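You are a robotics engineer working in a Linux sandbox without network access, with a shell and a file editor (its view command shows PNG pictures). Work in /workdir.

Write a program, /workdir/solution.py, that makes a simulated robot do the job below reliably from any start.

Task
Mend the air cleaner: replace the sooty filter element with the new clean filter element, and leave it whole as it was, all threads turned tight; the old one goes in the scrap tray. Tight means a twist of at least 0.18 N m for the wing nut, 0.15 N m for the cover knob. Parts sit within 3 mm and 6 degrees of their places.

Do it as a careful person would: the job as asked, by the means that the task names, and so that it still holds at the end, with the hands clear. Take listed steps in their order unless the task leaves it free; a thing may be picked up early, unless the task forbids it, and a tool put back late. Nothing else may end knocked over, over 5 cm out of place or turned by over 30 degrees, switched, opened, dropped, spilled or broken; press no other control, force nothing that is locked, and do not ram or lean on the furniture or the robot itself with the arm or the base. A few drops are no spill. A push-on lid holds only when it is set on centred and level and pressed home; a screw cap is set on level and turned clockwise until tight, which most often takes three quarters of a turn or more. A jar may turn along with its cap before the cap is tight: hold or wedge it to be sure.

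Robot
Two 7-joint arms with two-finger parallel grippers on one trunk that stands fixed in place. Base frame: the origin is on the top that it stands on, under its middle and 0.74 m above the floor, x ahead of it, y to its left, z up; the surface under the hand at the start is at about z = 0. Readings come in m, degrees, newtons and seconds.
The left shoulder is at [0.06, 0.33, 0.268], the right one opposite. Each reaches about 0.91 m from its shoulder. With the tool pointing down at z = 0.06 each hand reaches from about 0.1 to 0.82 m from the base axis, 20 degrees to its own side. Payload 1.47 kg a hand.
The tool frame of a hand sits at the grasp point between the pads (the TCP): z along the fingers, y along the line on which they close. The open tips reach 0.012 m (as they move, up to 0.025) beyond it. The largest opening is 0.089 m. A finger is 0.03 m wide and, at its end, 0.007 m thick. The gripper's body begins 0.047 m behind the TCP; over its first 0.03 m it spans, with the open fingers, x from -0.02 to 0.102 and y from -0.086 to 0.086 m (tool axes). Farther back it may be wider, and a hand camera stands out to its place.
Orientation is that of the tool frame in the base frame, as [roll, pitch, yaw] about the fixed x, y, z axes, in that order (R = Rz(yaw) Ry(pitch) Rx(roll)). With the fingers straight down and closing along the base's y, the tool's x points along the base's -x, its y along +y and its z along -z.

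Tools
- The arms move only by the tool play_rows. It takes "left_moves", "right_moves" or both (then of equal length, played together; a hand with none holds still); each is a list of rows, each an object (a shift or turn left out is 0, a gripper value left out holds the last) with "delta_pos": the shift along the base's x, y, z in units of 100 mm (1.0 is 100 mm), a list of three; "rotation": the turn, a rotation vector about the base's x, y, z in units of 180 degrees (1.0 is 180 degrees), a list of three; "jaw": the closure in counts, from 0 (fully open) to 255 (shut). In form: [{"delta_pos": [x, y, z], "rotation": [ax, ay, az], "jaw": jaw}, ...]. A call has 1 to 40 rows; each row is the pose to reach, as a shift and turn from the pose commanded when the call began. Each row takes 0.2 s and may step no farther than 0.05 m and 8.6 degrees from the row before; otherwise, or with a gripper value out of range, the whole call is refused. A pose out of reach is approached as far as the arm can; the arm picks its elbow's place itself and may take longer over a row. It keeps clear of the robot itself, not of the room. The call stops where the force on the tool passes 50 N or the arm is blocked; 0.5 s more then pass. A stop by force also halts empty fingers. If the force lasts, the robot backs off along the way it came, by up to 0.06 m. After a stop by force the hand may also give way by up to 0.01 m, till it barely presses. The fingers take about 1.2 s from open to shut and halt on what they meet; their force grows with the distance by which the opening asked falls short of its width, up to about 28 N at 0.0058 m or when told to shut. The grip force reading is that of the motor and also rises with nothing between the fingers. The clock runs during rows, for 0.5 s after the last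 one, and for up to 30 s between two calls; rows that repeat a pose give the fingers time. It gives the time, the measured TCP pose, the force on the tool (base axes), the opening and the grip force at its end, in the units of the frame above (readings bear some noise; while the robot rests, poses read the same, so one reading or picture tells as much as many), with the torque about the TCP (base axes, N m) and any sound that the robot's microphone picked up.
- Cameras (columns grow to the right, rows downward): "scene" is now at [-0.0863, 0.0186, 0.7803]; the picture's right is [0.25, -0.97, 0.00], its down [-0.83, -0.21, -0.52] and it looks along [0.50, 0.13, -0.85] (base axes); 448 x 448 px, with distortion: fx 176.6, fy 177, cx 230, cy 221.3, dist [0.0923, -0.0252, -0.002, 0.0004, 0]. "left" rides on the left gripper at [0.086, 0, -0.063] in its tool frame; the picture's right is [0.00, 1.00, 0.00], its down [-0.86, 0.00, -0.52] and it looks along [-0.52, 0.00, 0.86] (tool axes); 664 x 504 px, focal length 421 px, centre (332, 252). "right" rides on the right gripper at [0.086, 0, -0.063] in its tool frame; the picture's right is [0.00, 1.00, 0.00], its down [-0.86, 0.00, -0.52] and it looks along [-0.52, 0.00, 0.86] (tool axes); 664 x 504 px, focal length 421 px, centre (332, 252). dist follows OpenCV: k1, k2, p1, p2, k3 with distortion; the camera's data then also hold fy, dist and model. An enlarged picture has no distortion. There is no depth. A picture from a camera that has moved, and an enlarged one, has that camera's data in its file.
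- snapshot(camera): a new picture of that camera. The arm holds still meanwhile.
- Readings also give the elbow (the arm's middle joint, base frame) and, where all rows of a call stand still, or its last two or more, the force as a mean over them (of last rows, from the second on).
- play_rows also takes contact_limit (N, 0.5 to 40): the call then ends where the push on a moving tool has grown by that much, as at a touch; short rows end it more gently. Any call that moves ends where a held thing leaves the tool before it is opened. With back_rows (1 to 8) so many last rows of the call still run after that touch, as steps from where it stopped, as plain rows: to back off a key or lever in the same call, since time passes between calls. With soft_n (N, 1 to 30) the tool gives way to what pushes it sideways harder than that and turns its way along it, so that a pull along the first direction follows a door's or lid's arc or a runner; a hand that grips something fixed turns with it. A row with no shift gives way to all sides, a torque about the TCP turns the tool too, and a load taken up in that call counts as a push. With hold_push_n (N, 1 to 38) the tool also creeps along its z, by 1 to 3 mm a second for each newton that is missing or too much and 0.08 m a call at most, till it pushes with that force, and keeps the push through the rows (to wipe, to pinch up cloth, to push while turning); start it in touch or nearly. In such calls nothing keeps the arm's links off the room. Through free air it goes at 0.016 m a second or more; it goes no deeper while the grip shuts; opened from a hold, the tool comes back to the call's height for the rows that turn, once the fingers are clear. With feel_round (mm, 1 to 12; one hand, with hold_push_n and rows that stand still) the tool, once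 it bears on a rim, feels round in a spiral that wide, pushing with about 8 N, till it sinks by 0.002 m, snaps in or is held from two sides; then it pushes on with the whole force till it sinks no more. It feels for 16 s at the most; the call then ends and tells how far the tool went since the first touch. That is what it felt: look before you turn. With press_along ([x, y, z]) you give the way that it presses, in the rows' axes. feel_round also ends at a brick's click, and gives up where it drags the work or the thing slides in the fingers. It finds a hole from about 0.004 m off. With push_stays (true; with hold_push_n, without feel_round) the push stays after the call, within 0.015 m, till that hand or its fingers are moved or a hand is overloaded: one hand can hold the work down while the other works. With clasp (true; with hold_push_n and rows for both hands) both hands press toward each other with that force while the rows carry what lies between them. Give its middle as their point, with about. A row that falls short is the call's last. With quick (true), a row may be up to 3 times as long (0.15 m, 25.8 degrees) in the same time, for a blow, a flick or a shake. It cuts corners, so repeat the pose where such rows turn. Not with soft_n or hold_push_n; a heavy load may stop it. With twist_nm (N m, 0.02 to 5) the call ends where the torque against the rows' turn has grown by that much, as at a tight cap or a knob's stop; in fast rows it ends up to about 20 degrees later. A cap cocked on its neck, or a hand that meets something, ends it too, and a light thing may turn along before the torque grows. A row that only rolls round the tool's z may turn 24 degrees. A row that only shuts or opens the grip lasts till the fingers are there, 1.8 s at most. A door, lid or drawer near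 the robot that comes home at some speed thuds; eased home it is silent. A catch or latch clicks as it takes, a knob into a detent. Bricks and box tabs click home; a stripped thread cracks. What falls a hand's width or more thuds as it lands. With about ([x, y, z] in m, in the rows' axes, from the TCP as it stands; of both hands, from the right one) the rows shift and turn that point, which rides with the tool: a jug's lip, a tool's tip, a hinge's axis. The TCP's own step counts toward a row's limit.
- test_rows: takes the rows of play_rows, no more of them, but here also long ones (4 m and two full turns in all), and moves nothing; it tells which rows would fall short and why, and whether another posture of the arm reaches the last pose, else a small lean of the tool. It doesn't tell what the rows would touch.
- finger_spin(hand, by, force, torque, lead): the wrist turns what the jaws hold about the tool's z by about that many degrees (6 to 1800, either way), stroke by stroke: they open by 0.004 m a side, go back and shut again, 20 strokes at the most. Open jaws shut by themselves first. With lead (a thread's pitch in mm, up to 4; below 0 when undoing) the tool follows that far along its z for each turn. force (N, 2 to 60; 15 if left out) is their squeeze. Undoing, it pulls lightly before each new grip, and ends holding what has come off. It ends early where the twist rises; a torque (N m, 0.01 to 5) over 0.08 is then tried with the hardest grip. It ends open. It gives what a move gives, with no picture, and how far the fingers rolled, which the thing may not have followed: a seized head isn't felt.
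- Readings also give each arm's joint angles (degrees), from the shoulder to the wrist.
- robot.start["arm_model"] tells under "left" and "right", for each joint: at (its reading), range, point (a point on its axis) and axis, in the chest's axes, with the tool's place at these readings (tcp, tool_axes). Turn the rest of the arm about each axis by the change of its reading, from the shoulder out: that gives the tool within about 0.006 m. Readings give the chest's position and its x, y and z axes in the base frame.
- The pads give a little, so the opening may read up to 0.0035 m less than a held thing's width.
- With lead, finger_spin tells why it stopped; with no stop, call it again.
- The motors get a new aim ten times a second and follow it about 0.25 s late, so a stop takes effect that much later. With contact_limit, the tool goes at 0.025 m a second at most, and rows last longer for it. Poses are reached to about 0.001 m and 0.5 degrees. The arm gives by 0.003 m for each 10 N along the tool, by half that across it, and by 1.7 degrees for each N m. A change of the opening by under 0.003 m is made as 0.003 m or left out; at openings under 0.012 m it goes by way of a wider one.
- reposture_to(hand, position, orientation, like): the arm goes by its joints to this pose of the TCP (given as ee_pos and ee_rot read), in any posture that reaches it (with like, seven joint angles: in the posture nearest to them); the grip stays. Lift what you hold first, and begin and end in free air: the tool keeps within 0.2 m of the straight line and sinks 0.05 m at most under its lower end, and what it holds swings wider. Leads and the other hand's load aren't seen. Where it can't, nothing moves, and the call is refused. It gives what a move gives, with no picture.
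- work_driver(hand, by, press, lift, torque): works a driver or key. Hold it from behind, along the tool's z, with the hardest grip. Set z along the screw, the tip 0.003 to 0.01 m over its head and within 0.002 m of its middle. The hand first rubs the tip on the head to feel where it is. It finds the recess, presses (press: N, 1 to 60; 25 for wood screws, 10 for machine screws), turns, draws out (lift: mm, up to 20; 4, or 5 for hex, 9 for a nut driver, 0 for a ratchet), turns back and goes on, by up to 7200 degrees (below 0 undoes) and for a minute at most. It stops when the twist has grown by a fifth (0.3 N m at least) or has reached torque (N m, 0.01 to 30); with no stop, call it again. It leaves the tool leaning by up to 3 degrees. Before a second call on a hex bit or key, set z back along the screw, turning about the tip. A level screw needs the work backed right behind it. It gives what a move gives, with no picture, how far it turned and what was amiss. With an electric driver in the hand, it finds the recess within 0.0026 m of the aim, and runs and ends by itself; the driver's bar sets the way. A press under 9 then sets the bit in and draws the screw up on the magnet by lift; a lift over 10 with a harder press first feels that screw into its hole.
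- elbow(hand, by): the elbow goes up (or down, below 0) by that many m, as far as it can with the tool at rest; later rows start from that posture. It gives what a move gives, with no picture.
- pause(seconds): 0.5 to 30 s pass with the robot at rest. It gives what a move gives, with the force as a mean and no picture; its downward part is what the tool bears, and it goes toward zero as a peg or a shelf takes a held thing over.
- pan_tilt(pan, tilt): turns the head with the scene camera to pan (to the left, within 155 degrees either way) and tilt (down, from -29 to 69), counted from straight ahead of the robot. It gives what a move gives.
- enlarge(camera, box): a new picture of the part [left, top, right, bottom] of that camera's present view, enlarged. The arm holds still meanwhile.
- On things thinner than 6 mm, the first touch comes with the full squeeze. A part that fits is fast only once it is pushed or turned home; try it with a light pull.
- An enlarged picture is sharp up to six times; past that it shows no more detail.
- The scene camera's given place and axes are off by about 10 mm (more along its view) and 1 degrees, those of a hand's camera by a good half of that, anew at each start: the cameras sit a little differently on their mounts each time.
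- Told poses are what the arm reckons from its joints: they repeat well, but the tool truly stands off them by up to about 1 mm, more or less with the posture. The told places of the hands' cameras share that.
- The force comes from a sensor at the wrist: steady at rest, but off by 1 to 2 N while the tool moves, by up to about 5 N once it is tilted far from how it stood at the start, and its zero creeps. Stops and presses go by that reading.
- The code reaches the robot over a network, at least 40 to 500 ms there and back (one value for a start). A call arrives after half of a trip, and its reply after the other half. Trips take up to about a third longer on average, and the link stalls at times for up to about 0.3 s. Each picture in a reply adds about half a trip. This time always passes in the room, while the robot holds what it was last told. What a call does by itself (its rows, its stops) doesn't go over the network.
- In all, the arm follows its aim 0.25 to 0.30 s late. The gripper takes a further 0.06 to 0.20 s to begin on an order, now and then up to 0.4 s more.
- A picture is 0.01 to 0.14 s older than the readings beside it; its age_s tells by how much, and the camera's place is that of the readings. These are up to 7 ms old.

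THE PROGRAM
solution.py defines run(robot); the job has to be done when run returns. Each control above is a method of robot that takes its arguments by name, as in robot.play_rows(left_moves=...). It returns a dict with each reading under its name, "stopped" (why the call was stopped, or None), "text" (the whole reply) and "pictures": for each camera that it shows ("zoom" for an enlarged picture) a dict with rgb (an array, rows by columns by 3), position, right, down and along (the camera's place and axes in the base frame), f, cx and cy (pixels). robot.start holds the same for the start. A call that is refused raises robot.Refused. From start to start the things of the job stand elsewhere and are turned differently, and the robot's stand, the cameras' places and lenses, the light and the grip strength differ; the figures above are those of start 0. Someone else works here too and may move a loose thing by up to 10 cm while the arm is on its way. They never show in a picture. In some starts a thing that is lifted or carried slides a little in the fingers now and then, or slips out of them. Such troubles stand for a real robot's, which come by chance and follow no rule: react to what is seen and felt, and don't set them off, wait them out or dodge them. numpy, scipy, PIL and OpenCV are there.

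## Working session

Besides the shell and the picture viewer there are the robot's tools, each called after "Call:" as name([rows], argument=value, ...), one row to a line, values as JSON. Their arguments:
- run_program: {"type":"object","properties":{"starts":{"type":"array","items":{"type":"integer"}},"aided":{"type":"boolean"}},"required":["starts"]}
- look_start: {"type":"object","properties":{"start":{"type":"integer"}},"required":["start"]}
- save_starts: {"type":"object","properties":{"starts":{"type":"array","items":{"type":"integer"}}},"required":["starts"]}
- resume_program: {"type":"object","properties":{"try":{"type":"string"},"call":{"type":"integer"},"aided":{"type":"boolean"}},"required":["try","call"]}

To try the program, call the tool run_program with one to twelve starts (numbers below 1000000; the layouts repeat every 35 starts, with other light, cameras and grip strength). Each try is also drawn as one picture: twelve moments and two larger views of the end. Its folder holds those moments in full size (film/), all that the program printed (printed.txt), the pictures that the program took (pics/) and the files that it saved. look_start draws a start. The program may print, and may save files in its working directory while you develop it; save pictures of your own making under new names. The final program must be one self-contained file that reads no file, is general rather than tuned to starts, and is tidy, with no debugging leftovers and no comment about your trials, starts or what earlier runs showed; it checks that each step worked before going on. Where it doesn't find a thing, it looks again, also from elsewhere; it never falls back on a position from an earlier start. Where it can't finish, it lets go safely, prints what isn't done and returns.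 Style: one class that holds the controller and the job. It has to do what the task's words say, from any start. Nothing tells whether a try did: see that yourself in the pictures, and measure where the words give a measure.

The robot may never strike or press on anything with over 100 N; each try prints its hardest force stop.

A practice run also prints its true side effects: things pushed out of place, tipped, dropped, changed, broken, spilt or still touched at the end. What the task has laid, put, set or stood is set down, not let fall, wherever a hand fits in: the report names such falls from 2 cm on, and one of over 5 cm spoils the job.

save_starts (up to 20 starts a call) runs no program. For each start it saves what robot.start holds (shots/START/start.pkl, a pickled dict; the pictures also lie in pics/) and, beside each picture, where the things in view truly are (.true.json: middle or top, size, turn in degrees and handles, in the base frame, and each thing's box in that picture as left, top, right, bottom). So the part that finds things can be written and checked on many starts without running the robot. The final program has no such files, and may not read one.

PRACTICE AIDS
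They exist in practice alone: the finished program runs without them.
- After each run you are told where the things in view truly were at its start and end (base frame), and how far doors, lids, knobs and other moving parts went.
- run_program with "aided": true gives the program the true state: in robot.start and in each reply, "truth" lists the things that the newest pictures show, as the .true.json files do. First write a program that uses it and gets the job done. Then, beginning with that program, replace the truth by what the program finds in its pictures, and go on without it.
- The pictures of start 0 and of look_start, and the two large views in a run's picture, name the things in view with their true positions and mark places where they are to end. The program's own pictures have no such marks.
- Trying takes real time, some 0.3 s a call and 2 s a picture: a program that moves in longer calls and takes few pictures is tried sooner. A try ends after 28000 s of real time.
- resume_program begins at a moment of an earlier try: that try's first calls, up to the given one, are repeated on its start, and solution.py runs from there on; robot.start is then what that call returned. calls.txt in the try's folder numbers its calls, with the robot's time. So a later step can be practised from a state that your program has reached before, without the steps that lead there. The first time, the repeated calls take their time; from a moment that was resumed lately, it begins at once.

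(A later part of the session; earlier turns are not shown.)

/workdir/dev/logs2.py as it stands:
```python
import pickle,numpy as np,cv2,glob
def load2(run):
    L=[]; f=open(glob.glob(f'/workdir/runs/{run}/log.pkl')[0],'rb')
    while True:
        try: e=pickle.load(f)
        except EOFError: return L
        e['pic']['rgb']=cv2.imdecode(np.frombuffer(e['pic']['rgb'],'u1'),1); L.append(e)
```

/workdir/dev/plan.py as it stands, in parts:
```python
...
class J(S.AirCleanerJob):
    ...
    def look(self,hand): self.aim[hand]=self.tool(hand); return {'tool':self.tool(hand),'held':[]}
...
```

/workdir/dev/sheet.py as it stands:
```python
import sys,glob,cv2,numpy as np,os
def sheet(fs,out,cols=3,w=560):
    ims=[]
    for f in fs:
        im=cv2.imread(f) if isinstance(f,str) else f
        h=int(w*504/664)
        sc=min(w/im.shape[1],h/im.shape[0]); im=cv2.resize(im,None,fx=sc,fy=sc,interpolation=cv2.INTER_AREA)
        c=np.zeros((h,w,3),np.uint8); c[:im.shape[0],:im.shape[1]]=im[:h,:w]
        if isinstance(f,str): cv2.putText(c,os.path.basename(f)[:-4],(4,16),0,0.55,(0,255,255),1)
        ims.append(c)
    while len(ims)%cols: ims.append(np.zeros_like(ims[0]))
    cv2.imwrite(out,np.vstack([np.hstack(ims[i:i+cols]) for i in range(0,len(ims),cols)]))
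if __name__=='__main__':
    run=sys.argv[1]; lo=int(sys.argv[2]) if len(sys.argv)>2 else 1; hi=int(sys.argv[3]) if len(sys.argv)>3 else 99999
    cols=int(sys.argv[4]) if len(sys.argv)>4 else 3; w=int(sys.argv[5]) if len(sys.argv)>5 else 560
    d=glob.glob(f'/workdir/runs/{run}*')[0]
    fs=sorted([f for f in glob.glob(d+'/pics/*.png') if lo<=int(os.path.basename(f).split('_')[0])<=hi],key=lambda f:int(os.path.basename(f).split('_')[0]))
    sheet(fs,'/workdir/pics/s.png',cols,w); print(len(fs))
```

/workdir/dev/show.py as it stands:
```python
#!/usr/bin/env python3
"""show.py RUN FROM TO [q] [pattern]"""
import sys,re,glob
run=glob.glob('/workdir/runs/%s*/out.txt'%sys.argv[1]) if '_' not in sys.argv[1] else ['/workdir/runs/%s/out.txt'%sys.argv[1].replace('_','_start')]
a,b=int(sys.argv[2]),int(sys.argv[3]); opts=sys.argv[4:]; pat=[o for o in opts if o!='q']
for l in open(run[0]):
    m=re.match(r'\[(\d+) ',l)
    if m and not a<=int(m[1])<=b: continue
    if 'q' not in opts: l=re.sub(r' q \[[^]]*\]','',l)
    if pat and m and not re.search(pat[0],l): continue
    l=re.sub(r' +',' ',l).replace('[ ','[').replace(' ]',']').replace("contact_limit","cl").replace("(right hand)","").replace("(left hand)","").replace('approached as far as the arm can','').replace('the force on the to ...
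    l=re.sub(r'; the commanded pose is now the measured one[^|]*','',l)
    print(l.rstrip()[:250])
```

```bash
cd /workdir; python3 dev/show.py 027_39 0 520 'measure|search|REFUSED|-> None|fall short' | awk '{print substr($0,1,150)}' | sed -n 1,110p
```

```text
[6 10 18] search cleaner 4 [0.1027 -0.12 0. 90.] 0.61 err [2.7 -0. -0. -0.] 0.4s
[6 10 19] search leaflet 4 [-0.052 -0.056 0. 24.] 0.25 0.8s
[25 44 75] search cleaner 10 [0.1027 -0.12 0. 90.] 0.74 err [2.7 -0. -0. -0.] 0.6s
[25 44 76] search leaflet 10 [-0.18 -0.152 0. 88.] 0.39 1.0s
[25 44 76] search tray 10 [0.0745 -0.5164 0. 78.] 0.85 0.8s
[25 44 78] search new element 10 [0.2091 -0.3 0. 42.] 0.85 err [4.1 3. 0. 0.] 1.1s
[39 75 123] search cleaner 14 [0.1027 -0.12 0. 90.] 0.75 err [2.7 -0. -0. -0.] 1.0s
[39 75 124] search leaflet 14 [-0.172 -0.136 0. 88.] 0.58 1.7s
[39 75 126] search tray 14 [0.0745 -0.5164 0. 72.] 0.94 1.2s
[39 75 127] search new element 14 [0.2091 -0.3 0. 42.] 0.82 err [4.1 3. 0. 0.] 1.6s
[57 119 198] measure cleaner shift [3.4 5.9 -3.6 0.2 -0.3 0.2] merit 0.80 err [-2.9 3.2 -0. 0.2] 0.6s
[57 119 198] measure cleaner shift [-2.5 5.4 -3.1 0.1 -0. 0.4] merit 0.78 err [-2.4 -2.5 -0. 0.1] 0.6s
[57 119 200] measure cleaner shift [-0.5 1. -3.1 0.1 0.2 0.] merit 0.84 err [1.7 -0.4 -0. 0.1] 1.6s
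[57 119 200] measure cleaner shift [0.2 0.6 -0.2 0.1 -0.1 0.2] merit 0.81 err [-1.6 -0.1 -0. -0.1] 0.1s
[57 119 200] measure cleaner shift [0.4 0.4 -0. -0. -0.1 0.2] merit 0.79 err [-1.4 0.1 -0. -0.3] 0.1s
[57 119 200] measure cleaner shift [-0.4 0.1 0.5 -0. 0.1 0.1] merit 0.84 err [-1.1 -0.5 -0. -0.3] 0.1s
[61 126 211] measure cleaner shift [-0.5 0.2 0.4 -0.1 0. 0.] merit 0.89 err [-1.3 -0.6 -0. -0.3] 0.1s
[61 126 211] measure knob shift [0.1 -0.4 0.5 0.3 0. 0.] merit 0.79 err [-0.9 -0.5 0.5 -0.] 0.1s
[123 243 451] measure knob shift [-0.5 -0.1 -0.8 -1. 0.7 0.] merit 0.74 err [-0.3 -1. -0.5 0.7] 0.4s
[132 254 471] measure knob shift [0.7 0.1 0.2 -0.3 0. 0.] merit 0.78 err [-1.1 -0.3 0.2 -0.3] 0.2s
[137 260 480] measure cleaner shift [0.1 0.2 0.2 0. 0. 0.] merit 0.92 err [-1.5 -0.6 -0. -0.3] 0.1s
[137 260 480] measure cover shift [0.4 -0.2 0.1 -0.1 -0.3 0.1] merit 0.93 err [-1.2 -0.4 0.1 -0.3] 0.1s
[146 275 508] measure cover shift [0.2 -0.3 0.2 1.2 -0.1 -0.] merit 0.83 err [0. 0.1 1. 0.9] 1.2s
[155 288 526] measure cover shift [-1.3 0.9 0.4 -0.4 0. 0.] merit 0.93 err [-0.9 -0.3 0.4 -0.4] 0.3s
[160 294 534] measure cleaner shift [0.2 -0.6 0.1 0. 0. 0.] merit 0.87 err [-60.9 -199.4 0. -0.3] 0.1s
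[160 294 534] measure nut shift [-0. -0.2 -0.2 0.3 0. 0.] merit 0.58 err [-0.7 -0.4 -0.2 0.1] 0.1s
[221 418 737] measure nut shift [1.9 -0.5 -0.6 -17.2 0.1 0.] merit 0.63 err [-2.2 -0.6 1.9 1.5] tilt 2 2.2s
[230 432 762] measure nut shift [-1.4 -0.4 0.1 0.9 0. 0.] merit 0.60 err [-1.3 0.3 0.1 1.9] 0.9s
[236 439 773] measure cleaner shift [-0.5 1. -0.2 -0. 0. 0.] merit 0.87 err [-61.9 -199.9 -0. -0.3] 0.2s
[236 439 773] measure plate shift [-0. -0.1 -0. 0.5 -0.2 -0.4] merit 0.92 err [-1.9 -0.9 -0. 0.3] 0.2s
[247 459 807] measure plate shift [0.7 -0.8 0.4 -2. -0.2 0.] merit 0.59 err [0.7 -1.4 1.2 -1.7] tilt 1 1.7s
[256 471 830] measure plate shift [0.7 -1.9 0.5 1.4 0. 0.] merit 0.93 err [0.2 -1.1 0.5 -0.6] 0.6s
[261 479 841] measure cleaner shift [0.6 -0.6 0.3 -0. 0. 0.] merit 0.88 err [-61.3 -199.3 0. -0.3] 0.2s
[261 479 841] measure sleeve shift [0.1 -0.1 1.1 -0. 0.2 0.2] merit 0.95 err [-1.1 -0.1 1.1 -0.3] 0.2s
[271 504 890] measure sleeve shift [0.8 -0.1 -0.6 -0.2 0.4 0.] merit 0.92 err [0.5 1.3 0.7 -0.4] 1.2s
[280 517 912] measure sleeve shift [-1.5 -1.4 0.8 0.1 0. 0.] merit 0.95 err [-0. 1. 0.8 0.1] 0.4s
[298 558 971] measure cleaner shift [3.1 -1.9 -1.6 0.5 0. -0.1] merit 0.83 err [-59.4 -196.1 -0. 0.2] 1.2s
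[298 558 972] measure cleaner shift [-1.3 -3.1 -0.1 0.3 0.2 0.2] merit 0.69 err [-58. -200.5 -0. 0.] 0.8s
[298 558 975] measure cleaner shift [-1.4 2. -2.1 0.5 0.1 0.] merit 0.81 err [-63.3 -200.7 -0. 0.2] 2.4s
[298 558 975] measure cleaner shift [0. -0. 0.1 0. 0. 0.] merit 0.82 err [-60.4 -198.9 0. -0.3] 0.1s
[298 558 975] measure cleaner shift [-0.3 0.1 -0.6 0. -0.1 0.1] merit 0.80 err [-60.5 -199.4 -0. -0.3] 0.1s
[298 558 975] measure cleaner shift [-0.4 -0.1 -0.5 0. 0.2 -0.1] merit 0.83 err [-60.5 -199.2 -0. -0.3] 0.1s
[304 570 988] measure new element shift [-4.8 -0.2 -0.1 0.2 0. 0.] merit 0.87 err [0.6 -0.4 -0.1 0.2] 0.5s
[315 594 1026] measure new element shift [0.3 0.1 -0.7 0.4 0.5 0.] merit 0.87 err [0.8 0.5 -0.4 0.4] 1.9s
[324 607 1045] measure new element shift [-0.9 -0.9 -0.4 -0.3 0. 0.] merit 0.89 err [0. -0.3 -0.4 -0.3] 0.4s
[333 628 1077] measure cleaner shift [-0.2 1. 0.1 -0.2 0. 0.] merit 0.83 err [-61.3 -199.4 0. -0.2] 0.2s
[333 628 1078] measure old element shift [0.5 -0.2 0.5 -0. -0.2 0.1] merit 0.82 err [-1. 0. 0.5 -0.2] 0.2s
[344 651 1131] measure old element shift [-0.2 -0.4 0. 0. 0.2 0.] merit 0.85 err [0.2 0.1 0.3 0.1] 1.9s
[344 651 1131] measure tray shift [6.9 -3.3 -0.5 4.5 0. 0.] merit 0.85 err [0.8 3.2 -0.5 -0.5] 0.1s
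[353 664 1158] measure tray shift [-0.4 -0.5 -1.5 -0.1 0. 0.] merit 0.78 err [1.2 2.7 -1.5 -0.6] 0.5s
[353 664 1159] measure old element shift [0.3 0.1 0.2 -0.1 0. 0.] merit 0.81 err [0.2 0.6 0.2 -0.6] 0.4s
[360 677 1178] measure new element shift [-0.6 0.3 0.3 -0.3 0. 0.] merit 0.87 err [-0.6 -0.5 0.3 -0.5] 0.6s
[366 687 1193] play r 4 [0.2686 0.0888 0.2683 44.6] w 0.0071 1.7 F [-0.1 -0.1 -0.9] Tz 0.01 heard: thud | stopped in row 4 : the held thing left the t
[368 689 1195] approach right 2 -> None 5.8s
[373 695 1206] measure new element shift [-2.2 -10.9 0.2 -4.4 0. 0.] merit 0.27 err [-1.5 -6.5 9.2 -7.8] tilt 99 0.7s
[377 700 1214] search new element 1 [0.2776 0.0888 0. 48.] 0.62 err [1.6 2.8 9. 0.] tilt 99 0.1s
[382 705 1223] measure new element shift [-11.2 -1.3 0. -14.1 0. 0.] merit 0.26 err [-5. -6.3 9. -14.1] tilt 99 0.7s
[386 710 1231] search new element 1 [0.2776 0.0888 0. 48.] 0.59 err [1.6 2.8 9. 0.] tilt 99 0.1s
[391 715 1240] measure new element shift [-10.6 -1.6 0.3 -13.9 0. 0.] merit 0.24 err [-4.4 -6.2 9.3 -13.9] tilt 99 0.5s
[395 720 1247] search new element 1 [0.2776 0.0888 0. 48.] 0.60 err [1.6 2.8 9. 0.] tilt 99 0.1s
[400 724 1255] measure new element shift [-10.6 -1.4 0.2 -13.2 0. 0.] merit 0.25 err [-4.5 -6. 9.2 -13.2] tilt 99 0.5s
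[404 729 1263] search new element 1 [0.2776 0.0888 0. 48.] 0.60 err [1.6 2.8 9. 0.] tilt 99 0.1s
[409 734 1272] measure new element shift [-9.5 -1.8 0.1 -14.9 0. 0.] merit 0.24 err [-3.4 -5.5 9.1 -14.9] tilt 99 0.4s
[413 739 1279] search new element 1 [0.273 0.0843 0. 48.] 0.59 err [-3. -1.7 9. 0.] tilt 99 0.2s
[418 744 1287] measure new element shift [-4.7 -2.1 0.3 -14.4 0. 0.] merit 0.23 err [-4.6 -6.6 9.3 -14.4] tilt 99 0.6s
[422 748 1295] search new element 1 [0.2776 0.0888 0. 48.] 0.61 err [1.6 2.8 9. 0.] tilt 99 0.1s
[427 753 1302] measure new element shift [-6.6 -1.1 0. -13.4 0. 0.] merit 0.30 err [-2.1 -2.8 9. -13.4] tilt 99 0.6s
[431 758 1309] search new element 1 [0.2776 0.0888 0. 48.] 0.60 err [1.6 2.8 9. 0.] tilt 99 0.1s
[436 763 1317] measure new element shift [-10.6 -3.1 -0.3 -2.9 0. 0.] merit 0.25 err [-3.3 -7.2 8.7 -2.9] tilt 99 0.6s
[440 768 1325] search new element 1 [0.2776 0.0888 0. 48.] 0.59 err [1.6 2.8 9. 0.] tilt 99 0.1s
[448 788 1350] measure new element shift [3.9 -2.6 0.2 13.5 0. 0.] merit 0.29 err [6.1 3.9 9.2 13.5] tilt 99 0.4s
[452 793 1357] search new element 1 [0.2776 0.0888 0. 54.] 0.56 err [1.6 2.8 9. 6.] tilt 99 0.1s
[457 798 1365] measure new element shift [4.9 -5.2 0.6 -1.4 0. 0.] merit 0.27 err [8.7 3.7 9.6 4.6] tilt 99 0.5s
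[461 803 1372] search new element 1 [0.273 0.0797 0. 48.] 0.59 err [-3. -6.3 9. 0.] tilt 99 0.1s
[466 808 1380] measure new element shift [16.6 -0.2 0.4 12.4 0. 0.] merit 0.31 err [8.3 5.9 9.4 12.4] tilt 99 0.4s
[470 812 1387] search new element 1 [0.273 0.0797 0. 54.] 0.58 err [-3. -6.3 9. 6.] tilt 99 0.1s
[475 817 1394] measure new element shift [14.2 -1.7 0.2 -6.7 0. 0.] merit 0.29 err [6.7 4.2 9.2 -0.7] tilt 99 0.6s
[479 822 1401] search new element 1 [0.273 0.0797 0. 48.] 0.59 err [-3. -6.3 9. 0.] tilt 99 0.1s
[488 841 1426] measure new element shift [-15.1 1.5 0.3 -16.5 0. 0.] merit 0.22 err [-14.2 -16.5 9.3 -16.5] tilt 99 0.5s
[492 846 1433] search new element 1 [0.273 0.0843 0. 42.] 0.60 err [-3. -1.7 9. -6.] tilt 99 0.1s
[497 851 1442] measure new element shift [-5.9 -3.3 -0. 3.7 0. 0.] merit 0.22 err [-5.2 -8.1 9. -2.3] tilt 99 0.6s
[501 856 1449] search new element 1 [0.2776 0.0888 0. 42.] 0.62 err [1.6 2.8 9. -6.] tilt 99 0.1s
[506 861 1455] measure new element shift [-12.6 -4.3 0.4 1.3 0. 0.] merit 0.31 err [-4.9 -8.8 9.4 -4.7] tilt 99 0.5s
[510 865 1460] search new element 1 [0.2776 0.0888 0. 42.] 0.61 err [1.6 2.8 9. -6.] tilt 99 0.1s
[515 870 1467] measure new element shift [-9.2 -3.6 0. 0.1 0. 0.] merit 0.27 err [-2.9 -6. 9. -5.9] tilt 99 0.7s
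[519 875 1473] search new element 1 [0.273 0.0843 0. 36.] 0.60 err [-3. -1.7 9. -12.] tilt 99 0.1s
GAVE UP the new element could not be moved to its place
Not finished: the new element could not be moved to its place. Not put in place: new element, sleeve, plate, nut, cover, knob.
```

```bash
cd /workdir; python3 dev/show.py 027_39 356 374; python3 dev/show.py 027_39 304 324; cat dev/ov2.py | head -30
```

```text
[356 673 1171] play r 17 [0.3443 0.0841 0.1901 -2.5] w 0.0584 0.0 F [-0.4 0.2 -1.1] Tz 0.0
[357 675 1173] play r 6 [0.2698 0.0883 0.1351 44.8] w 0.0584 0.1 F [-0.5 0.2 -0.8] Tz 0.01
[357 675 1173] approach right 2 -> 0 14.1s
[358 676 1174] play r 1 [0.2703 0.0883 0.1356 44.6] w 0.0584 0.0 F [-0.3 0.1 -0.8] Tz 0.0
[360 677 1177] look 39 right [0.2702 0.0883 0.1355 44.6 0.1]
[360 677 1178] measure new element shift [-0.6 0.3 0.3 -0.3 0. 0.] merit 0.87 err [-0.6 -0.5 0.3 -0.5] 0.6s
[361 678 1179] play r 1 [0.2687 0.0886 0.1364 44.6] w 0.0584 0.0 F [-0.3 0. -0.8] Tz 0.0
[362 679 1180] play r 1 [0.2691 0.0891 0.1015 44.6] w 0.0584 0.1 F [-0.5 0.2 -0.5] Tz 0.01
[363 682 1183] play r 9 {'cl': 6} [0.2686 0.0891 0.056 44.6] w 0.0584 0.1 F [-0.4 0.2 -0.6] Tz 0.01
[364 683 1185] play r 1 [0.2688 0.089 0.0563 44.6] w 0.04 27.9 F [-0.2 0.1 -0.5] Tz 0.01
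[365 686 1190] play r 8 [0.2686 0.0888 0.1362 44.6] w 0.04 27.9 F [-0.2 0. -1.4] Tz 0.0
[366 687 1193] play r 4 [0.2686 0.0888 0.2683 44.6] w 0.0071 1.7 F [-0.1 -0.1 -0.9] Tz 0.01 heard: thud | stopped in row 4 : the held thing left the tool
[368 689 1195] approach right 2 -> None 5.8s
[369 690 1198] play r 2 [0.2686 0.0888 0.2683 44.6] w 0.0 22.9 F [-0.2 -0.1 -0.8] Tz 0.01
[370 692 1200] play r 4 [0.2688 0.0884 0.1358 44.6] w 0.0 23.0 F [-0.3 0.4 -1.1] Tz 0.0
[370 692 1200] approach right 2 -> 0 4.3s
[371 694 1202] play r 1 [0.2686 0.0882 0.136 44.6] w 0.058 0.0 F [-0.5 0.1 -0.9] Tz 0.01
[373 695 1205] look 40 right [0.2686 0.0882 0.136 44.6 0.1]
[373 695 1206] measure new element shift [-2.2 -10.9 0.2 -4.4 0. 0.] merit 0.27 err [-1.5 -6.5 9.2 -7.8] tilt 99 0.7s
[374 698 1209] play r 4 [0.2684 0.0886 0.2602 44.6] w 0.0575 0.1 F [-0.3 0.3 -1.2] Tz -0.01
GAVE UP the new element could not be moved to its place
Not finished: the new element could not be moved to its place. Not put in place: new element, sleeve, plate, nut, cover, knob.
[304 570 987] look 33 left [0.2089 -0.3003 0.1353 42. -0.]
[304 570 988] measure new element shift [-4.8 -0.2 -0.1 0.2 0. 0.] merit 0.87 err [0.6 -0.4 -0.1 0.2] 0.5s
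[305 571 989] play l 1 [0.206 -0.3034 0.1365 41.9] w 0.058 0.2 F [-0.1 0.1 -0.1] Tz 0.01
[306 572 990] play l 1 [0.2062 -0.3027 0.1012 41.9] w 0.058 0.1 F [0. 0.2 -0.2] Tz 0.0
[307 574 991] play l 9 {'cl': 6} [0.2056 -0.303 0.0564 42.] w 0.058 0.1 F [0. -0.1 -0.3] Tz 0.01
[308 576 994] play l 1 [0.2057 -0.303 0.0567 42.] w 0.04 27.0 F [0. 0.1 -0.1] Tz 0.01
[309 579 996] play l 8 [0.2058 -0.3033 0.1367 42.] w 0.04 27.4 F [-0.1 0.1 -0.7] Tz 0.0
[310 579 1011] test every row is in reach
[311 588 1015] play l 5 [0.21 -0.226 0.3045 43.7] w 0.04 27.2 F [0. -0.2 -0.5] Tz 0.0
[312 591 1019] play l 10 [0.3351 0.0801 0.2494 57.3] w 0.04 27.7 F [0. -0.2 -0.7] Tz 0.0
[313 593 1021] play l 2 [0.2709 0.0902 0.2663 45.] w 0.04 27.4 F [-0.1 -0.2 -0.8] Tz 0.0
[313 593 1021] approach left 48 -> 6 22.2s
[315 594 1024] look 34 left [0.2708 0.0903 0.2663 45. -0.2]
[315 594 1026] measure new element shift [0.3 0.1 -0.7 0.4 0.5 0.] merit 0.87 err [0.8 0.5 -0.4 0.4] 1.9s
[316 597 1029] play l 1 [0.2704 0.0892 0.2662 44.5] w 0.04 27.1 F [0. -0.1 -0.6] Tz 0.0
[317 599 1031] play l 5 [0.2691 0.0896 0.0923 44.5] w 0.04 27.1 F [-0.2 0. -0.7] Tz 0.01
[318 601 1035] play l 8 {'cl': 4} [0.2699 0.0895 0.0625 44.5] w 0.04 27.6 F [0.2 0. -0.6] Tz 0.0
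[319 603 1038] play l 6 {'cl': 3} [0.2699 0.0891 0.0557 44.4] w 0.04 27.1 F [-0.3 -0.3 0.4] Tz 0.01 stopped in row 6 : TOUCH; the commanded pose now lies on the row's line, as far along as the tool got
[320 604 1040] play l 1 [0.2698 0.0891 0.0556 44.4] w 0.0584 0.0 F [-0.1 -0.2 0.1] Tz 0.0
[321 605 1041] play l 2 [0.2695 0.089 0.0807 44.4] w 0.0584 0.0 F [0.2 -0.1 -0.2] Tz 0.0
[322 606 1042] play l 2 [0.2699 0.0891 0.137 44.5] w 0.0584 0.0 F [-0.1 -0.2 -0.2] Tz 0.0
[324 607 1044] look 35 left [0.2698 0.0893 0.1366 44.5 0.2]
[324 607 1045] measure new element shift [-0.9 -0.9 -0.4 -0.3 0. 0.] merit 0.89 err [0. -0.3 -0.4 -0.3] 0.4s
GAVE UP the new element could not be moved to its place
Not finished: the new element could not be moved to its place. Not put in place: new element, sleeve, plate, nut, cover, knob.
import sys; sys.path.insert(0,'/workdir/dev')
from ov import *
CAPS=[(0,(0,0,-0.22),(0,0,-0.12),0.05,3),(0,(-0.07,0,-0.23),(-0.07,0,-0.23),0.04,1),
(1,(0,0,-0.07),(0,0.01,0),0.055,2),
(2,(0,0.085,0),(0,0.085,0.08),0.055,2),(2,(0,0.04,0.125),(0,0,0.17),0.052,2),
(3,(0,0,0.22),(0.0525,0,0.293),0.052,3),
(4,(0.0525,-0.07,0.293),(0.11,-0.065,0.225),0.048,3),(4,(0.125,-0.03,0.18),(0.13,0,0.14),0.045,2),
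(5,(0.13,0,0.09),(0.13,-0.06,0.02),0.04,3),(5,(0.13,-0.055,-0.0495),(0.13,0.0,-0.0495),0.044,2),
(6,(0.13,0.0,-0.0495),(0.206,0,-0.045),0.044,3),(6,(0.206,0,-0.09),(0.206,0,-0.125),0.042,2)]
s=start(29); ims=[]
for n,p,st,tr in pickle.load(open('/workdir/runs/016_start29/log.pkl','rb')):
    if n=='mast': continue
    im=p['rgb'][...,::-1].copy(); h='left' if n[0]=='l' else 'right'
    draw(im,p,Arm(s['arm_model'][h],np.array(s['chest position'])),np.radians(st[h+'_joint angles']),1,CAPS)
    ims.append(im[::-1,::-1].copy())
from sheet import sheet
sheet(ims,'/workdir/pics/s.png',3,664)
```

```bash
cd /workdir; cat > dev/views.py <<'E'
"""views.py RUN look... : sheet of logged looks"""
import sys; sys.path.insert(0,'/workdir/dev')
from logs2 import load2
from sheet import sheet
import cv2
ims=[]; cache={}
for a in sys.argv[1:]:
    if '_' in a: L=cache.setdefault(a,load2(a.replace('_','_start'))); continue
    e=L[int(a)]; im=e['pic']['rgb'][...,::-1].copy(); cv2.putText(im,'%s call %d'%(a,e['n']),(5,22),0,0.7,(0,255,255),2); ims.append(im)
sheet(ims,'/workdir/pics/s.png',min(3,len(ims)),600)
E
grep -n " look " runs/027_start39/out.txt | sed -n 36,44p | cut -c1-100; python3 dev/views.py 027_69 24 25 28 027_39 39 40 41
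```

```text
350:[324 607 1044]    look 35 left [ 0.2698  0.0893  0.1366 44.5     0.2   ]
360:[333 628 1077]    look 36 right [ 0.1    -0.1207  0.2683 89.9    -0.    ]
373:[344 651 1129]    look 37 right [   0.0844   -0.5384    0.2703 -107.9       0.1   ]
383:[353 664 1158]    look 38 right [   0.0916   -0.5323    0.1404 -103.5      -0.    ]
392:[360 677 1177]    look 39 right [ 0.2702  0.0883  0.1355 44.6     0.1   ]
405:[373 695 1205]    look 40 right [ 0.2686  0.0882  0.136  44.6     0.1   ]
410:[377 700 1214]    look 41 right [ 0.2951  0.1039  0.2595 30.     -0.3   ]
416:[382 705 1222]    look 42 right [ 0.2766  0.0893  0.1362 47.9    -0.1   ]
421:[386 710 1231]    look 43 right [ 0.2932  0.1146  0.2604 60.1     0.4   ]
```

View /workdir/pics/s.png

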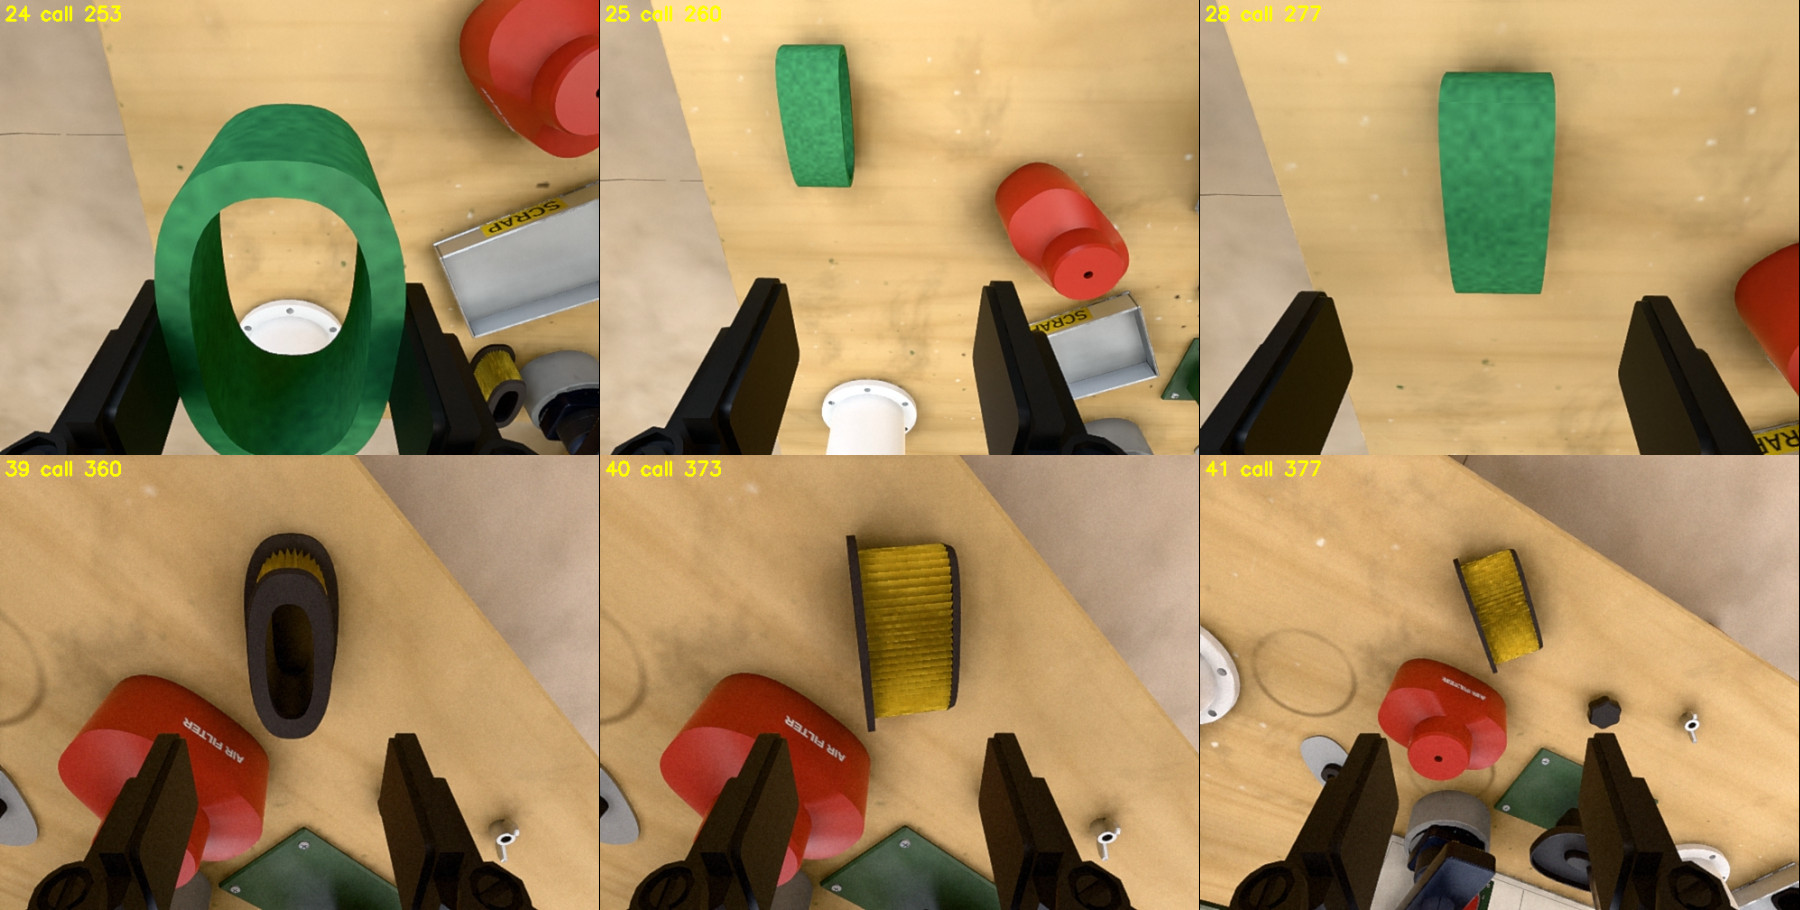

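```bash
cd /workdir; python3 dev/show.py 027_39 262 280 | cut -c1-170; grep -n "measure sleeve" runs/025_start57/out.txt runs/025_start35/out.txt | cut -c1-170; grep -l "left the tool" runs/*/out.txt runs/*/printed.txt 2>/dev/null
```

```text
[262 481 843] play r 1 [0.0996 -0.1202 0.2619 89.9] w 0.0748 0.0 F [-0.7 0.2 -0.6] Tz -0.01
[263 482 844] play r 2 [0.0994 -0.12 0.2159 89.9] w 0.0748 0.1 F [-0.5 -0.1 -0.6] Tz 0.0
[264 486 850] play r 17 {'cl': 6} [0.0992 -0.1202 0.1328 89.8] w 0.0748 0.0 F [-0.6 0.1 -0.2] Tz 0.0
[265 488 853] play r 1 [0.0992 -0.1203 0.1326 89.8] w 0.056 16.2 F [-0.5 0.1 -0.2] Tz 0.0
[266 491 859] play r 13 [0.0995 -0.1203 0.2617 89.9] w 0.056 16.3 F [-0.4 0.2 -0.4] Tz -0.01
[267 497 873] play r 7 [0.1788 -0.0092 0.2596 41.7] w 0.056 16.4 F [-0.8 0.4 -0.4] Tz 0.0
[268 502 883] play r 15 [0.3072 -0.5037 0.275 34.5] w 0.056 16.3 F [-0.5 0.1 -0.8] Tz 0.0
[269 503 886] play r 3 [0.2404 -0.5491 0.259 44.8] w 0.056 16.0 F [-0.7 -0.1 -0.8] Tz 0.0
[269 503 886] approach right 48 -> 17 26.3s
[271 504 889] look 28 right [0.2408 -0.5489 0.2593 44.8 -0.]
[271 504 890] measure sleeve shift [0.8 -0.1 -0.6 -0.2 0.4 0.] merit 0.92 err [0.5 1.3 0.7 -0.4] 1.2s
[272 507 896] play r 1 [0.2386 -0.5518 0.2592 45.3] w 0.056 16.0 F [-0.6 0.4 -1.] Tz 0.0
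[273 509 900] play r 5 [0.2391 -0.5508 0.0848 45.3] w 0.056 16.3 F [-0.9 0.2 -0.9] Tz 0.0
[274 511 904] play r 8 {'cl': 4} [0.2397 -0.5519 0.0559 45.3] w 0.056 16.4 F [-0.7 0.1 -0.8] Tz 0.0
[275 513 906] play r 6 {'cl': 3} [0.2397 -0.5523 0.0508 45.3] w 0.056 16.3 F [-0.8 0.4 -0.1] Tz 0.01 stopped in row 5 : TOUCH; the commanded pose now lies on the row's li
[276 514 908] play r 1 [0.2385 -0.5521 0.0507 45.3] w 0.0752 0.0 F [-0.8 0.3 -0.7] Tz 0.0
[277 515 908] play r 2 [0.239 -0.5514 0.0759 45.3] w 0.0752 0.1 F [-0.8 0.4 -0.7] Tz 0.0
[278 516 909] play r 2 [0.2389 -0.552 0.13 45.3] w 0.0752 0.0 F [-0.9 0.1 -0.6] Tz -0.01
[280 517 911] look 29 right [0.2389 -0.5518 0.1296 45.3 0.1]
[280 517 912] measure sleeve shift [-1.5 -1.4 0.8 0.1 0. 0.] merit 0.95 err [-0. 1. 0.8 0.1] 0.4s
GAVE UP the new element could not be moved to its place
Not finished: the new element could not be moved to its place. Not put in place: new element, sleeve, plate, nut, cover, knob.
runs/025_start57/out.txt:262:[244 442] measure sleeve shift [-0.1 -0.1  0.6  0.1 -0.  -0.1] merit 0.93 err [-0.8  0.1  0.6  0.1]  0.1s
runs/025_start57/out.txt:275:[256 468] measure sleeve shift [ 0.7 -0.1  0.1 -0.1  0.3  0. ] merit 0.89 err [ 0.3 -0.3  0.4 -0.2] tilt 1 1.5s
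runs/025_start57/out.txt:284:[265 480] measure sleeve shift [-0.4 -0.4  0.2  0.2  0.   0. ] merit 0.96 err [-0.6 -0.6  0.2  0.2]  0.4s
runs/025_start57/out.txt:353:[323 586] measure sleeve shift [-0.  -0.2  0.1 -0.   0.   0. ] merit 0.96 err [-0.5 -0.4  0.1  0.2]  0.5s
runs/025_start57/out.txt:363:[332 596] measure sleeve shift [15.7  7.2  0.2 -7.8  0.   0. ] merit 0.11 err [ 17.8 -49.7   0.2  -9.6]  0.4s
runs/025_start57/out.txt:376:[343 614] measure sleeve shift [-4.   1.9 -0.2  2.1  0.   0. ] merit 0.95 err [-0.4  0.5 -0.2  0.1]  0.4s
runs/025_start57/out.txt:387:[353 638] measure sleeve shift [ 0.2 -0.4 -3.3 -0.4  0.6 -0. ] merit 0.89 err [-1.3  0.3  0.5 -0.3] tilt 1 1.3s
runs/025_start57/out.txt:398:[362 653] measure sleeve shift [ 0.9 -0.4  0.3  0.4  0.   0. ] merit 0.95 err [-1.   0.2  0.3  0.4]  0.2s
runs/025_start35/out.txt:260:[242 453] measure sleeve shift [0.1 0.1 0.5 0.  0.1 0.1] merit 0.94 err [-0.2  0.1  0.5  0.2]  0.1s
runs/025_start35/out.txt:271:[252 471] measure sleeve shift [ 0.4  0.1 -0.3  0.4  0.8  0. ] merit 0.86 err [-0.3  0.6  0.7  0.2] tilt 1 1.6s
runs/025_start35/out.txt:280:[261 484] measure sleeve shift [-0.1  0.6  0.3 -0.   0.   0. ] merit 0.96 err [-0.3  0.5  0.3 -0. ]  0.4s
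runs/023_start22/out.txt
runs/023_start27/out.txt
runs/023_start33/out.txt
runs/024_start33/out.txt
runs/027_start39/out.txt
runs/009_start7/printed.txt
```

```bash
cd /workdir; python3 dev/show.py 025_57 343 362 | cut -c1-170; for r in 023_start22 023_start27 023_start33 024_start33; do echo $r; grep -B4 -A1 "left the tool" runs/$r/out.txt | sed 's/ q \[[^]]*\]//; s/  */ /g' | cut -c1-190 | head -14; done;  grep -B3 -A2 "left the tool" runs/009_start7/printed.txt | cut -c1-220
```

```text
[343 614] look 35 right [0.1202 -0.1086 0.1292 179.9 0.2]
[343 614] measure sleeve shift [-4. 1.9 -0.2 2.1 0. 0.] merit 0.95 err [-0.4 0.5 -0.2 0.1] 0.4s
[344 616] play r 1 [0.1167 -0.1066 0.1283 -178.1] w 0.0751 0.0 F [0.4 0. 0.] Tz -0.02
[345 617] play r 1 [0.1166 -0.1061 0.0945 -177.6] w 0.0751 0.1 F [0.3 0. 0.4] Tz 0.0
[346 619] play r 9 {'cl': 6} [0.1168 -0.106 0.0488 -177.6] w 0.0751 0.1 F [0.3 0. 0.] Tz 0.0
[347 622] play r 1 [0.1169 -0.106 0.049 -177.6] w 0.0517 2.1 F [0.4 -0.2 0.1] Tz 0.0
[348 624] play r 8 [0.1167 -0.1066 0.1293 -177.6] w 0.052 2.1 F [0.2 0. -0.3] Tz 0.0
[349 627] play r 8 [0.1483 -0.2127 0.4048 -126.1] w 0.0517 1.2 F [0.4 0. 0.] Tz 0.0
[350 635] play r 35 [0.4541 0.1334 0.3794 -40.2] w 0.052 1.7 F [0. 0.1 -0.2] Tz 0.0
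[351 637] play r 7 [0.4006 0.1796 0.2605 -90.] w 0.0517 1.1 F [0.3 0. -0.4] Tz 0.01
[351 637] approach right 2 -> 0 21.2s
[353 638] look 36 right [0.4 0.1803 0.2608 -89.9 -0.1]
[353 638] measure sleeve shift [0.2 -0.4 -3.3 -0.4 0.6 -0.] merit 0.89 err [-1.3 0.3 0.5 -0.3] tilt 1 1.3s
[353 638] measure cleaner shift [-0. 0.2 -0.4 -0.1 0. 0.] merit 0.86 err [-81.9 370.4 -0. 45.1] 0.1s
[354 640] play r 1 [0.4 0.1803 0.2606 -89.4] w 0.0517 2.0 F [0.3 0.3 0.] Tz -0.01
[355 641] play r 1 [0.4001 0.181 0.2351 -89.4] w 0.0517 1.7 F [0. 0.2 -0.1] Tz -0.01
[356 647] play r 24 {'cl': 4} [0.3997 0.1808 0.14 -89.5] w 0.0561 15.3 F [0.2 0. 0.] Tz -0.01
[357 648] play r 6 {'cl': 3} [0.4002 0.181 0.1351 -89.5] w 0.0561 14.8 F [0.5 0.2 0.7] Tz 0.0 stopped in row 5 : TOUCH; the commanded pose now lies on the row's line, as 
[358 650] play r 1 [0.4002 0.181 0.1351 -89.5] w 0.0751 0.1 F [0.5 0.4 0.2] Tz 0.0
[359 651] play r 2 [0.3998 0.1808 0.1599 -89.5] w 0.0751 0.1 F [0.1 0.4 -0.2] Tz -0.01
[360 652] play r 2 [0.3999 0.1809 0.2325 -89.5] w 0.0751 0.1 F [-0.1 0.5 -0.1] Tz 0.0
[362 653] look 37 right [0.3997 0.1811 0.2322 -89.4 -0.3]
[362 653] measure cleaner shift [0. -0.1 -0.6 -0. 0. 0.] merit 0.88 err [-81.8 370.5 -0. 45.] 0.1s
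[362 653] measure sleeve shift [0.9 -0.4 0.3 0.4 0. 0.] merit 0.95 err [-1. 0.2 0.3 0.4] 0.2s
DONE
023_start22
[339 652] measure sleeve shift [ 0.3 -0.3 0.2 0.1 0. 0. ] merit 0.95 err [ 0.2 -0.4 0.2 -0. ] 0.4s
[340 654] play l 1 [ 0.5403 0.5002 0.1286 44.7 ] w 0.0752 0.1 F [ 0.3 0.5 -0.3] Tz 0.0 
[341 655] play l 1 [ 0.5411 0.4998 0.0944 44.7 ] w 0.0752 0.0 F [-0.4 0.1 0.1] Tz 0.01 
[342 658] play l 9 {'contact_limit': 6} [ 0.5411 0.5005 0.0491 44.7 ] w 0.0752 0.1 F [ 0.3 0.5 -0.2] Tz 0.0 
[343 660] play l 1 [ 0.5411 0.5006 0.0505 44.7 ] w 0.046 6.2 F [0.4 1.4 2.5] Tz -0.02 stopped in row 1 (left hand): the held thing left the tool; the commanded pose is now the measured one
[344 661] play l 1 [ 0.5412 0.5009 0.0506 44.6 ] w 0.0756 0.1 F [ 0.5 0.2 -0.1] Tz 0.0 
--
[349 666] measure sleeve shift [-0. 0.8 0.3 0. 0. 0. ] merit 0.96 err [-0.4 0.2 0.3 -0. ] 0.3s
[350 668] play l 1 [ 0.5405 0.5002 0.1287 45.2 ] w 0.0756 0.0 F [0.1 0.1 0. ] Tz 0.0 
[351 669] play l 1 [ 0.5406 0.5004 0.0944 44.7 ] w 0.0756 0.0 F [ 0.2 0.2 -0.4] Tz 0.0 
[352 672] play l 9 {'contact_limit': 6} [ 0.5408 0.5001 0.0488 44.6 ] w 0.0756 0.1 F [0.5 0.4 0. ] Tz -0.01 
[353 674] play l 1 [ 0.5403 0.5006 0.0488 44.6 ] w 0.0544 1.0 F [ 0.1 0.1 -0.2] Tz 0.0 stopped in row 1 (left hand): the held thing left the tool; the commanded pose is now the measured one
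[354 677] play l 9 [ 0.5402 0.5007 0.1291 44.6 ] w 0.0527 0.0 F [ 0.5 0.1 -0.3] Tz -0.01 
--
023_start27
[264 575] play l 17 {'contact_limit': 6} [ 0.4008 0.0792 0.1336 89.5 ] w 0.0614 0.0 F [ 0.4 -0.5 0.8] Tz 0.01 
[265 578] play l 1 [ 0.4006 0.0793 0.1334 89.5 ] w 0.04 26.7 F [ 0.2 -0.7 0.7] Tz 0.0 
[266 581] play l 14 [ 0.4003 0.0794 0.268 89.5 ] w 0.04 27.1 F [ 0.1 -0.6 -0.5] Tz 0.0 
[267 583] play l 1 [ 0.4005 0.0793 0.2703 89.5 ] w 0.04 27.3 F [-0.2 -0.7 -0.1] Tz 0.0 
[268 588] play l 18 [ 0.2493 -0.3055 0.2702 -47.1 ] w 0.0215 1.0 F [ 0.2 -0.8 0.4] Tz 0.01 stopped in row 18 (left hand): the held thing left the tool; the commanded pose is now the measured
[268 588] approach left 10 -> None 11.0s
[269 589] play l 2 [ 0.2493 -0.3055 0.2702 -47. ] w 0.0 22.9 F [ 0.2 -0.8 0.4] Tz 0.01 stopped in row 1 (left hand): the held thing left the tool; the commanded pose is now the measured one
[270 591] play l 2 [ 0.2493 -0.3055 0.2701 -47. ] w 0.0 22.5 F [ 0. -0.8 0.4] Tz 0.0 
023_start33
[309 559] measure sleeve shift [ 0.1 -0.1 0.2 -0. 0. 0. ] merit 0.96 err [ 1.6 -0.2 0.2 -0.1] 0.2s
[310 560] play r 1 [ 0.2988 0.27 0.1278 44.9 ] w 0.0752 0.1 F [0.2 1.2 0.1] Tz 0.0 
[311 561] play r 1 [ 0.2999 0.2698 0.0932 44.9 ] w 0.0752 0.1 F [-0.1 1.1 0.3] Tz 0.0 
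[312 564] play r 9 {'contact_limit': 6} [ 0.2988 0.2703 0.0486 44.9 ] w 0.0752 0.0 F [0.1 1.3 0.2] Tz 0.0 
[313 566] play r 1 [ 0.2989 0.2703 0.049 44.9 ] w 0.0536 1.5 F [0.2 1.1 0.6] Tz 0.0 stopped in row 1 (right hand): the held thing left the tool; the commanded pose is now the measured one
[314 568] play r 8 [ 0.2982 0.27 0.1288 44.9 ] w 0.0536 1.1 F [0.1 1.1 0.2] Tz 0.0 
--
[373 653] measure sleeve shift [-0.3 0.6 0. 0. 0. 0. ] merit 0.96 err [ 1.2 -0.1 0. -0.1] 0.4s
[374 655] play r 1 [ 0.2983 0.2698 0.1297 45.9 ] w 0.0752 0.0 F [0. 1.2 0.6] Tz 0.0 
[375 656] play r 1 [ 0.2991 0.2703 0.0951 45.9 ] w 0.0752 0.0 F [0. 1.1 0.5] Tz 0.0 
[376 660] play r 9 {'contact_limit': 6} [ 0.2984 0.2694 0.0497 45.9 ] w 0.0752 0.2 F [0. 1.4 0.6] Tz 0.01 
[377 662] play r 1 [ 0.2986 0.2697 0.0496 45.9 ] w 0.0536 1.0 F [0.2 1.4 0.7] Tz 0.01 stopped in row 1 (right hand): the held thing left the tool; the commanded pose is now the measured one
[378 664] play r 8 [ 0.2987 0.2694 0.1291 45.9 ] w 0.0536 1.7 F [-0.2 1.3 0.4] Tz 0.0 
024_start33
[316 570] play r 1 [ 0.3008 0.2706 0.0493 44.9 ] w 0.0605 0.1 F [0. 1.4 0.4] Tz 0.0 
[317 571] play r 1 [ 0.3007 0.2705 0.0496 44.9 ] w 0.0521 4.4 F [-0.5 0.4 2.4] Tz 0.02 
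 w 0.0536 1.2
 w 0.0536 1.8
[320 574] play r 8 [ 0.3004 0.2704 0.0567 44.8 ] w 0.0536 1.5 F [0. 1.3 0.2] Tz 0.0 stopped in row 1 (right hand): the held thing left the tool; the commanded pose is now the measured one
[321 575] play r 3 [ 0.4 0.27 0.0568 64.9 ] w 0.0536 1.7 F [0.2 1.4 0.7] Tz 0.01 
--
[445 742] play r 1 [ 0.3011 0.2699 0.0484 46.2 ] w 0.0596 0.1 F [0.2 1.2 0.3] Tz 0.0 
[446 743] play r 1 [ 0.301 0.27 0.0491 46.2 ] w 0.0521 4.1 F [0.4 1.2 0.5] Tz 0.01 
 w 0.0531 1.9
 w 0.0531 1.8
[449 746] play r 8 [ 0.3012 0.2699 0.056 46.2 ] w 0.0531 1.4 F [0.2 0.8 0.1] Tz 0.0 stopped in row 1 (right hand): the held thing left the tool; the commanded pose is now the measured one
[450 748] play r 3 [ 0.4003 0.2701 0.0557 66.2 ] w 0.0531 1.6 F [-0.1 1.1 0.2] Tz 0.01 
    time: 305.7 | ee_pos: [0.3595, -0.1204, 0.2147] | ee_rot: [179.4, 35.3, 179.6] | wrist_force: [0.5, 0.4, 0.0] | ft_torque: [-0.03, 0.05, -0.03] | width: 0.0884 | grip_force: 0.0 | joint angles: [116.0, -69.1, -52.3, 
    time: 313.4 | ee_pos: [0.3996, -0.1196, 0.1999] | ee_rot: [179.6, 0.0, 0.0] | wrist_force: [0.7, 0.7, -0.3] | ft_torque: [-0.11, 0.09, 0.01] | width: 0.0544 | grip_force: 0.1 | joint angles: [108.5, -34.7, -67.6, 131
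    time: 314.2 | ee_pos: [0.3999, -0.1203, 0.1671] | ee_rot: [-179.8, -0.2, 0.2] | wrist_force: [-0.2, 0.9, 0.1] | ft_torque: [-0.14, -0.03, 0.0] | width: 0.0544 | grip_force: 0.0 | joint angles: [110.0, -33.6, -72.2, 1
    time: 316.4 | ee_pos: [0.4005, -0.1206, 0.1669] | ee_rot: [-179.7, -0.4, 78.5] | wrist_force: [0.6, 0.3, 0.1] | ft_torque: [-0.05, 0.06, 0.0] | width: 0.0268 | grip_force: 0.0 | joint angles: [118.6, -51.4, -74.8, 13
0 2.1999999999999886 0.8000000000000114 0.0296 [ 0.4006 -0.121   0.1691] [0.6 0.3 0.1] [ 0.6  0.5 -0.4] [0.4, -0.12, 0.149] 90.0
  T clean filter element [0.512, -0.208, 0.024] [0.1, 0.052, 0.048] -105.0 0 [0.0, 0.048] {}
```

```bash
cd /workdir; sed 's/ q \[[^]]*\]//; s/  */ /g; s/stopped in row//; s/; the commanded.*//' runs/024_start33/out.txt | grep -v "measure\|look" | cut -c1-140 | sed -n 1,400p | grep -v "Tz -0.0[0-9] $\|Tz 0.0[0-9]* $" | head -80; grep -n "def run" -A45 runs/024_start33/solution.py | head -70; tail -n 30 runs/023_start27/out.txt | cut -c1-150 | grep -i "tilt" | head -3
```

```text
===== (0.06, 0.053)
[309 560] approach right 2 -> 0 1.1s
 w 0.0536 1.2
 w 0.0536 1.8
[320 574] play r 8 [ 0.3004 0.2704 0.0567 44.8 ] w 0.0536 1.5 F [0. 1.3 0.2] Tz 0.0  1 (right hand): the held thing left the tool
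[326 582] play r 6 {'contact_limit': 3} [ 0.3007 0.2707 0.0499 44.9 ] w 0.0536 1.0 F [0. 1.3 0.4] Tz 0.01  5 (right hand): the force on the 
===== (0.06, 0.051)
[330 586] approach right 2 -> 0 1.2s
 w 0.0517 1.8
 w 0.0512 2.3
[348 612] play r 6 {'contact_limit': 3} [ 0.3008 0.2709 0.0481 45.2 ] w 0.0512 1.8 F [-0.1 1.2 0.1] Tz 0.01  6 (right hand): the force on th
===== (0.06, 0.049)
[352 617] approach right 2 -> 0 1.0s
 w 0.05 2.0
 w 0.05 1.9
[370 642] play r 6 {'contact_limit': 3} [ 0.3004 0.2704 0.0479 45.6 ] w 0.05 1.9 F [0.1 1.4 0.5] Tz 0.01  6 (right hand): the force on the t
===== (0.051,)
[374 647] approach right 2 -> 0 1.2s
 w 0.0517 1.9
 w 0.0517 2.0
[391 670] play r 6 {'contact_limit': 3} [ 0.3003 0.2713 0.0505 45.9 ] w 0.0517 1.3 F [-0.1 0.9 0.3] Tz 0.0  5 (right hand): the force on the
===== (0.049,)
[395 674] approach right 2 -> 0 2.0s
 w 0.05 1.8
 w 0.05 2.5
[412 699] play r 6 {'contact_limit': 3} [ 0.301 0.271 0.0483 45.5 ] w 0.05 2.3 F [0.3 1.2 0.6] Tz 0.01  6 (right hand): the force on the too
===== (0.06, 0.046)
[416 703] approach right 2 -> 0 0.8s
 w 0.0473 3.4
 w 0.0473 3.1
[434 727] play r 6 {'contact_limit': 3} [ 0.3008 0.2707 0.0503 45.7 ] w 0.0468 2.6 F [0.3 0.9 0.5] Tz 0.0  5 (right hand): the force on the 
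===== (0.06, 0.0525)
[438 732] approach right 2 -> 0 1.0s
 w 0.0531 1.9
 w 0.0531 1.8
[449 746] play r 8 [ 0.3012 0.2699 0.056 46.2 ] w 0.0531 1.4 F [0.2 0.8 0.1] Tz 0.0  1 (right hand): the held thing left the tool
[455 754] play r 6 {'contact_limit': 3} [ 0.3013 0.2698 0.0502 46. ] w 0.0531 1.7 F [0.5 0.9 0.3] Tz 0.01  5 (right hand): the force on the 
1537:def run(robot):
1538-    j=resumed(robot); h='right'; name='sleeve'
1539-    for seq in ((0.060,0.053),(0.060,0.051),(0.060,0.049),(0.051,),(0.049,),(0.060,0.046),(0.060,0.0525)):
1540-        print('=====',seq)
1541-        path=j.line_up(h,name)
1542-        j.move(h,path[0]); j.move_to_height(h,path[1,2]+0.045); j.move(h,path[1],step=0.005,contact_limit=6)
1543-        for w in seq: j.set_jaws(h,w)
1544-        for i in range(2): j.call('pause',seconds=0.5); print('   w',j.width(h),j.state[h+'_grip_force'])
1545-        j.loads[h]=name,j.frame(roll=180)@j.frame(0,0,-PARTS[name]['grip'],-j.grasps[name])
1546-        j.move_to_height(h,path[0,2],step=0.01)
1547-        st=j.station(h); j.move(h,st+[0.1,0,0,20,0]); j.move(h,st)
1548-        view,(name,held),flip=j.look(h),j.loads[h],j.frame(roll=180)
1549-        j.measure([view],[(name,flip@held)],view['tool']@flip,(0.008,0.0015,0.008,3,12,0))
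1550-        j.lower(h,path[1,2],0.02); j.let_go(h,path[0,2])
[295 643] search old element 6 [ 0.5682 -0.0182  0.     66.    ] 0.42 err [327.2 297.8   5.  -58. ] tilt 99 0.9s
[309 673] search old element 10 [ 0.5682 -0.0182  0.     66.    ] 0.46 err [327.2 297.8   5.  -58. ] tilt 99 1.7s
```

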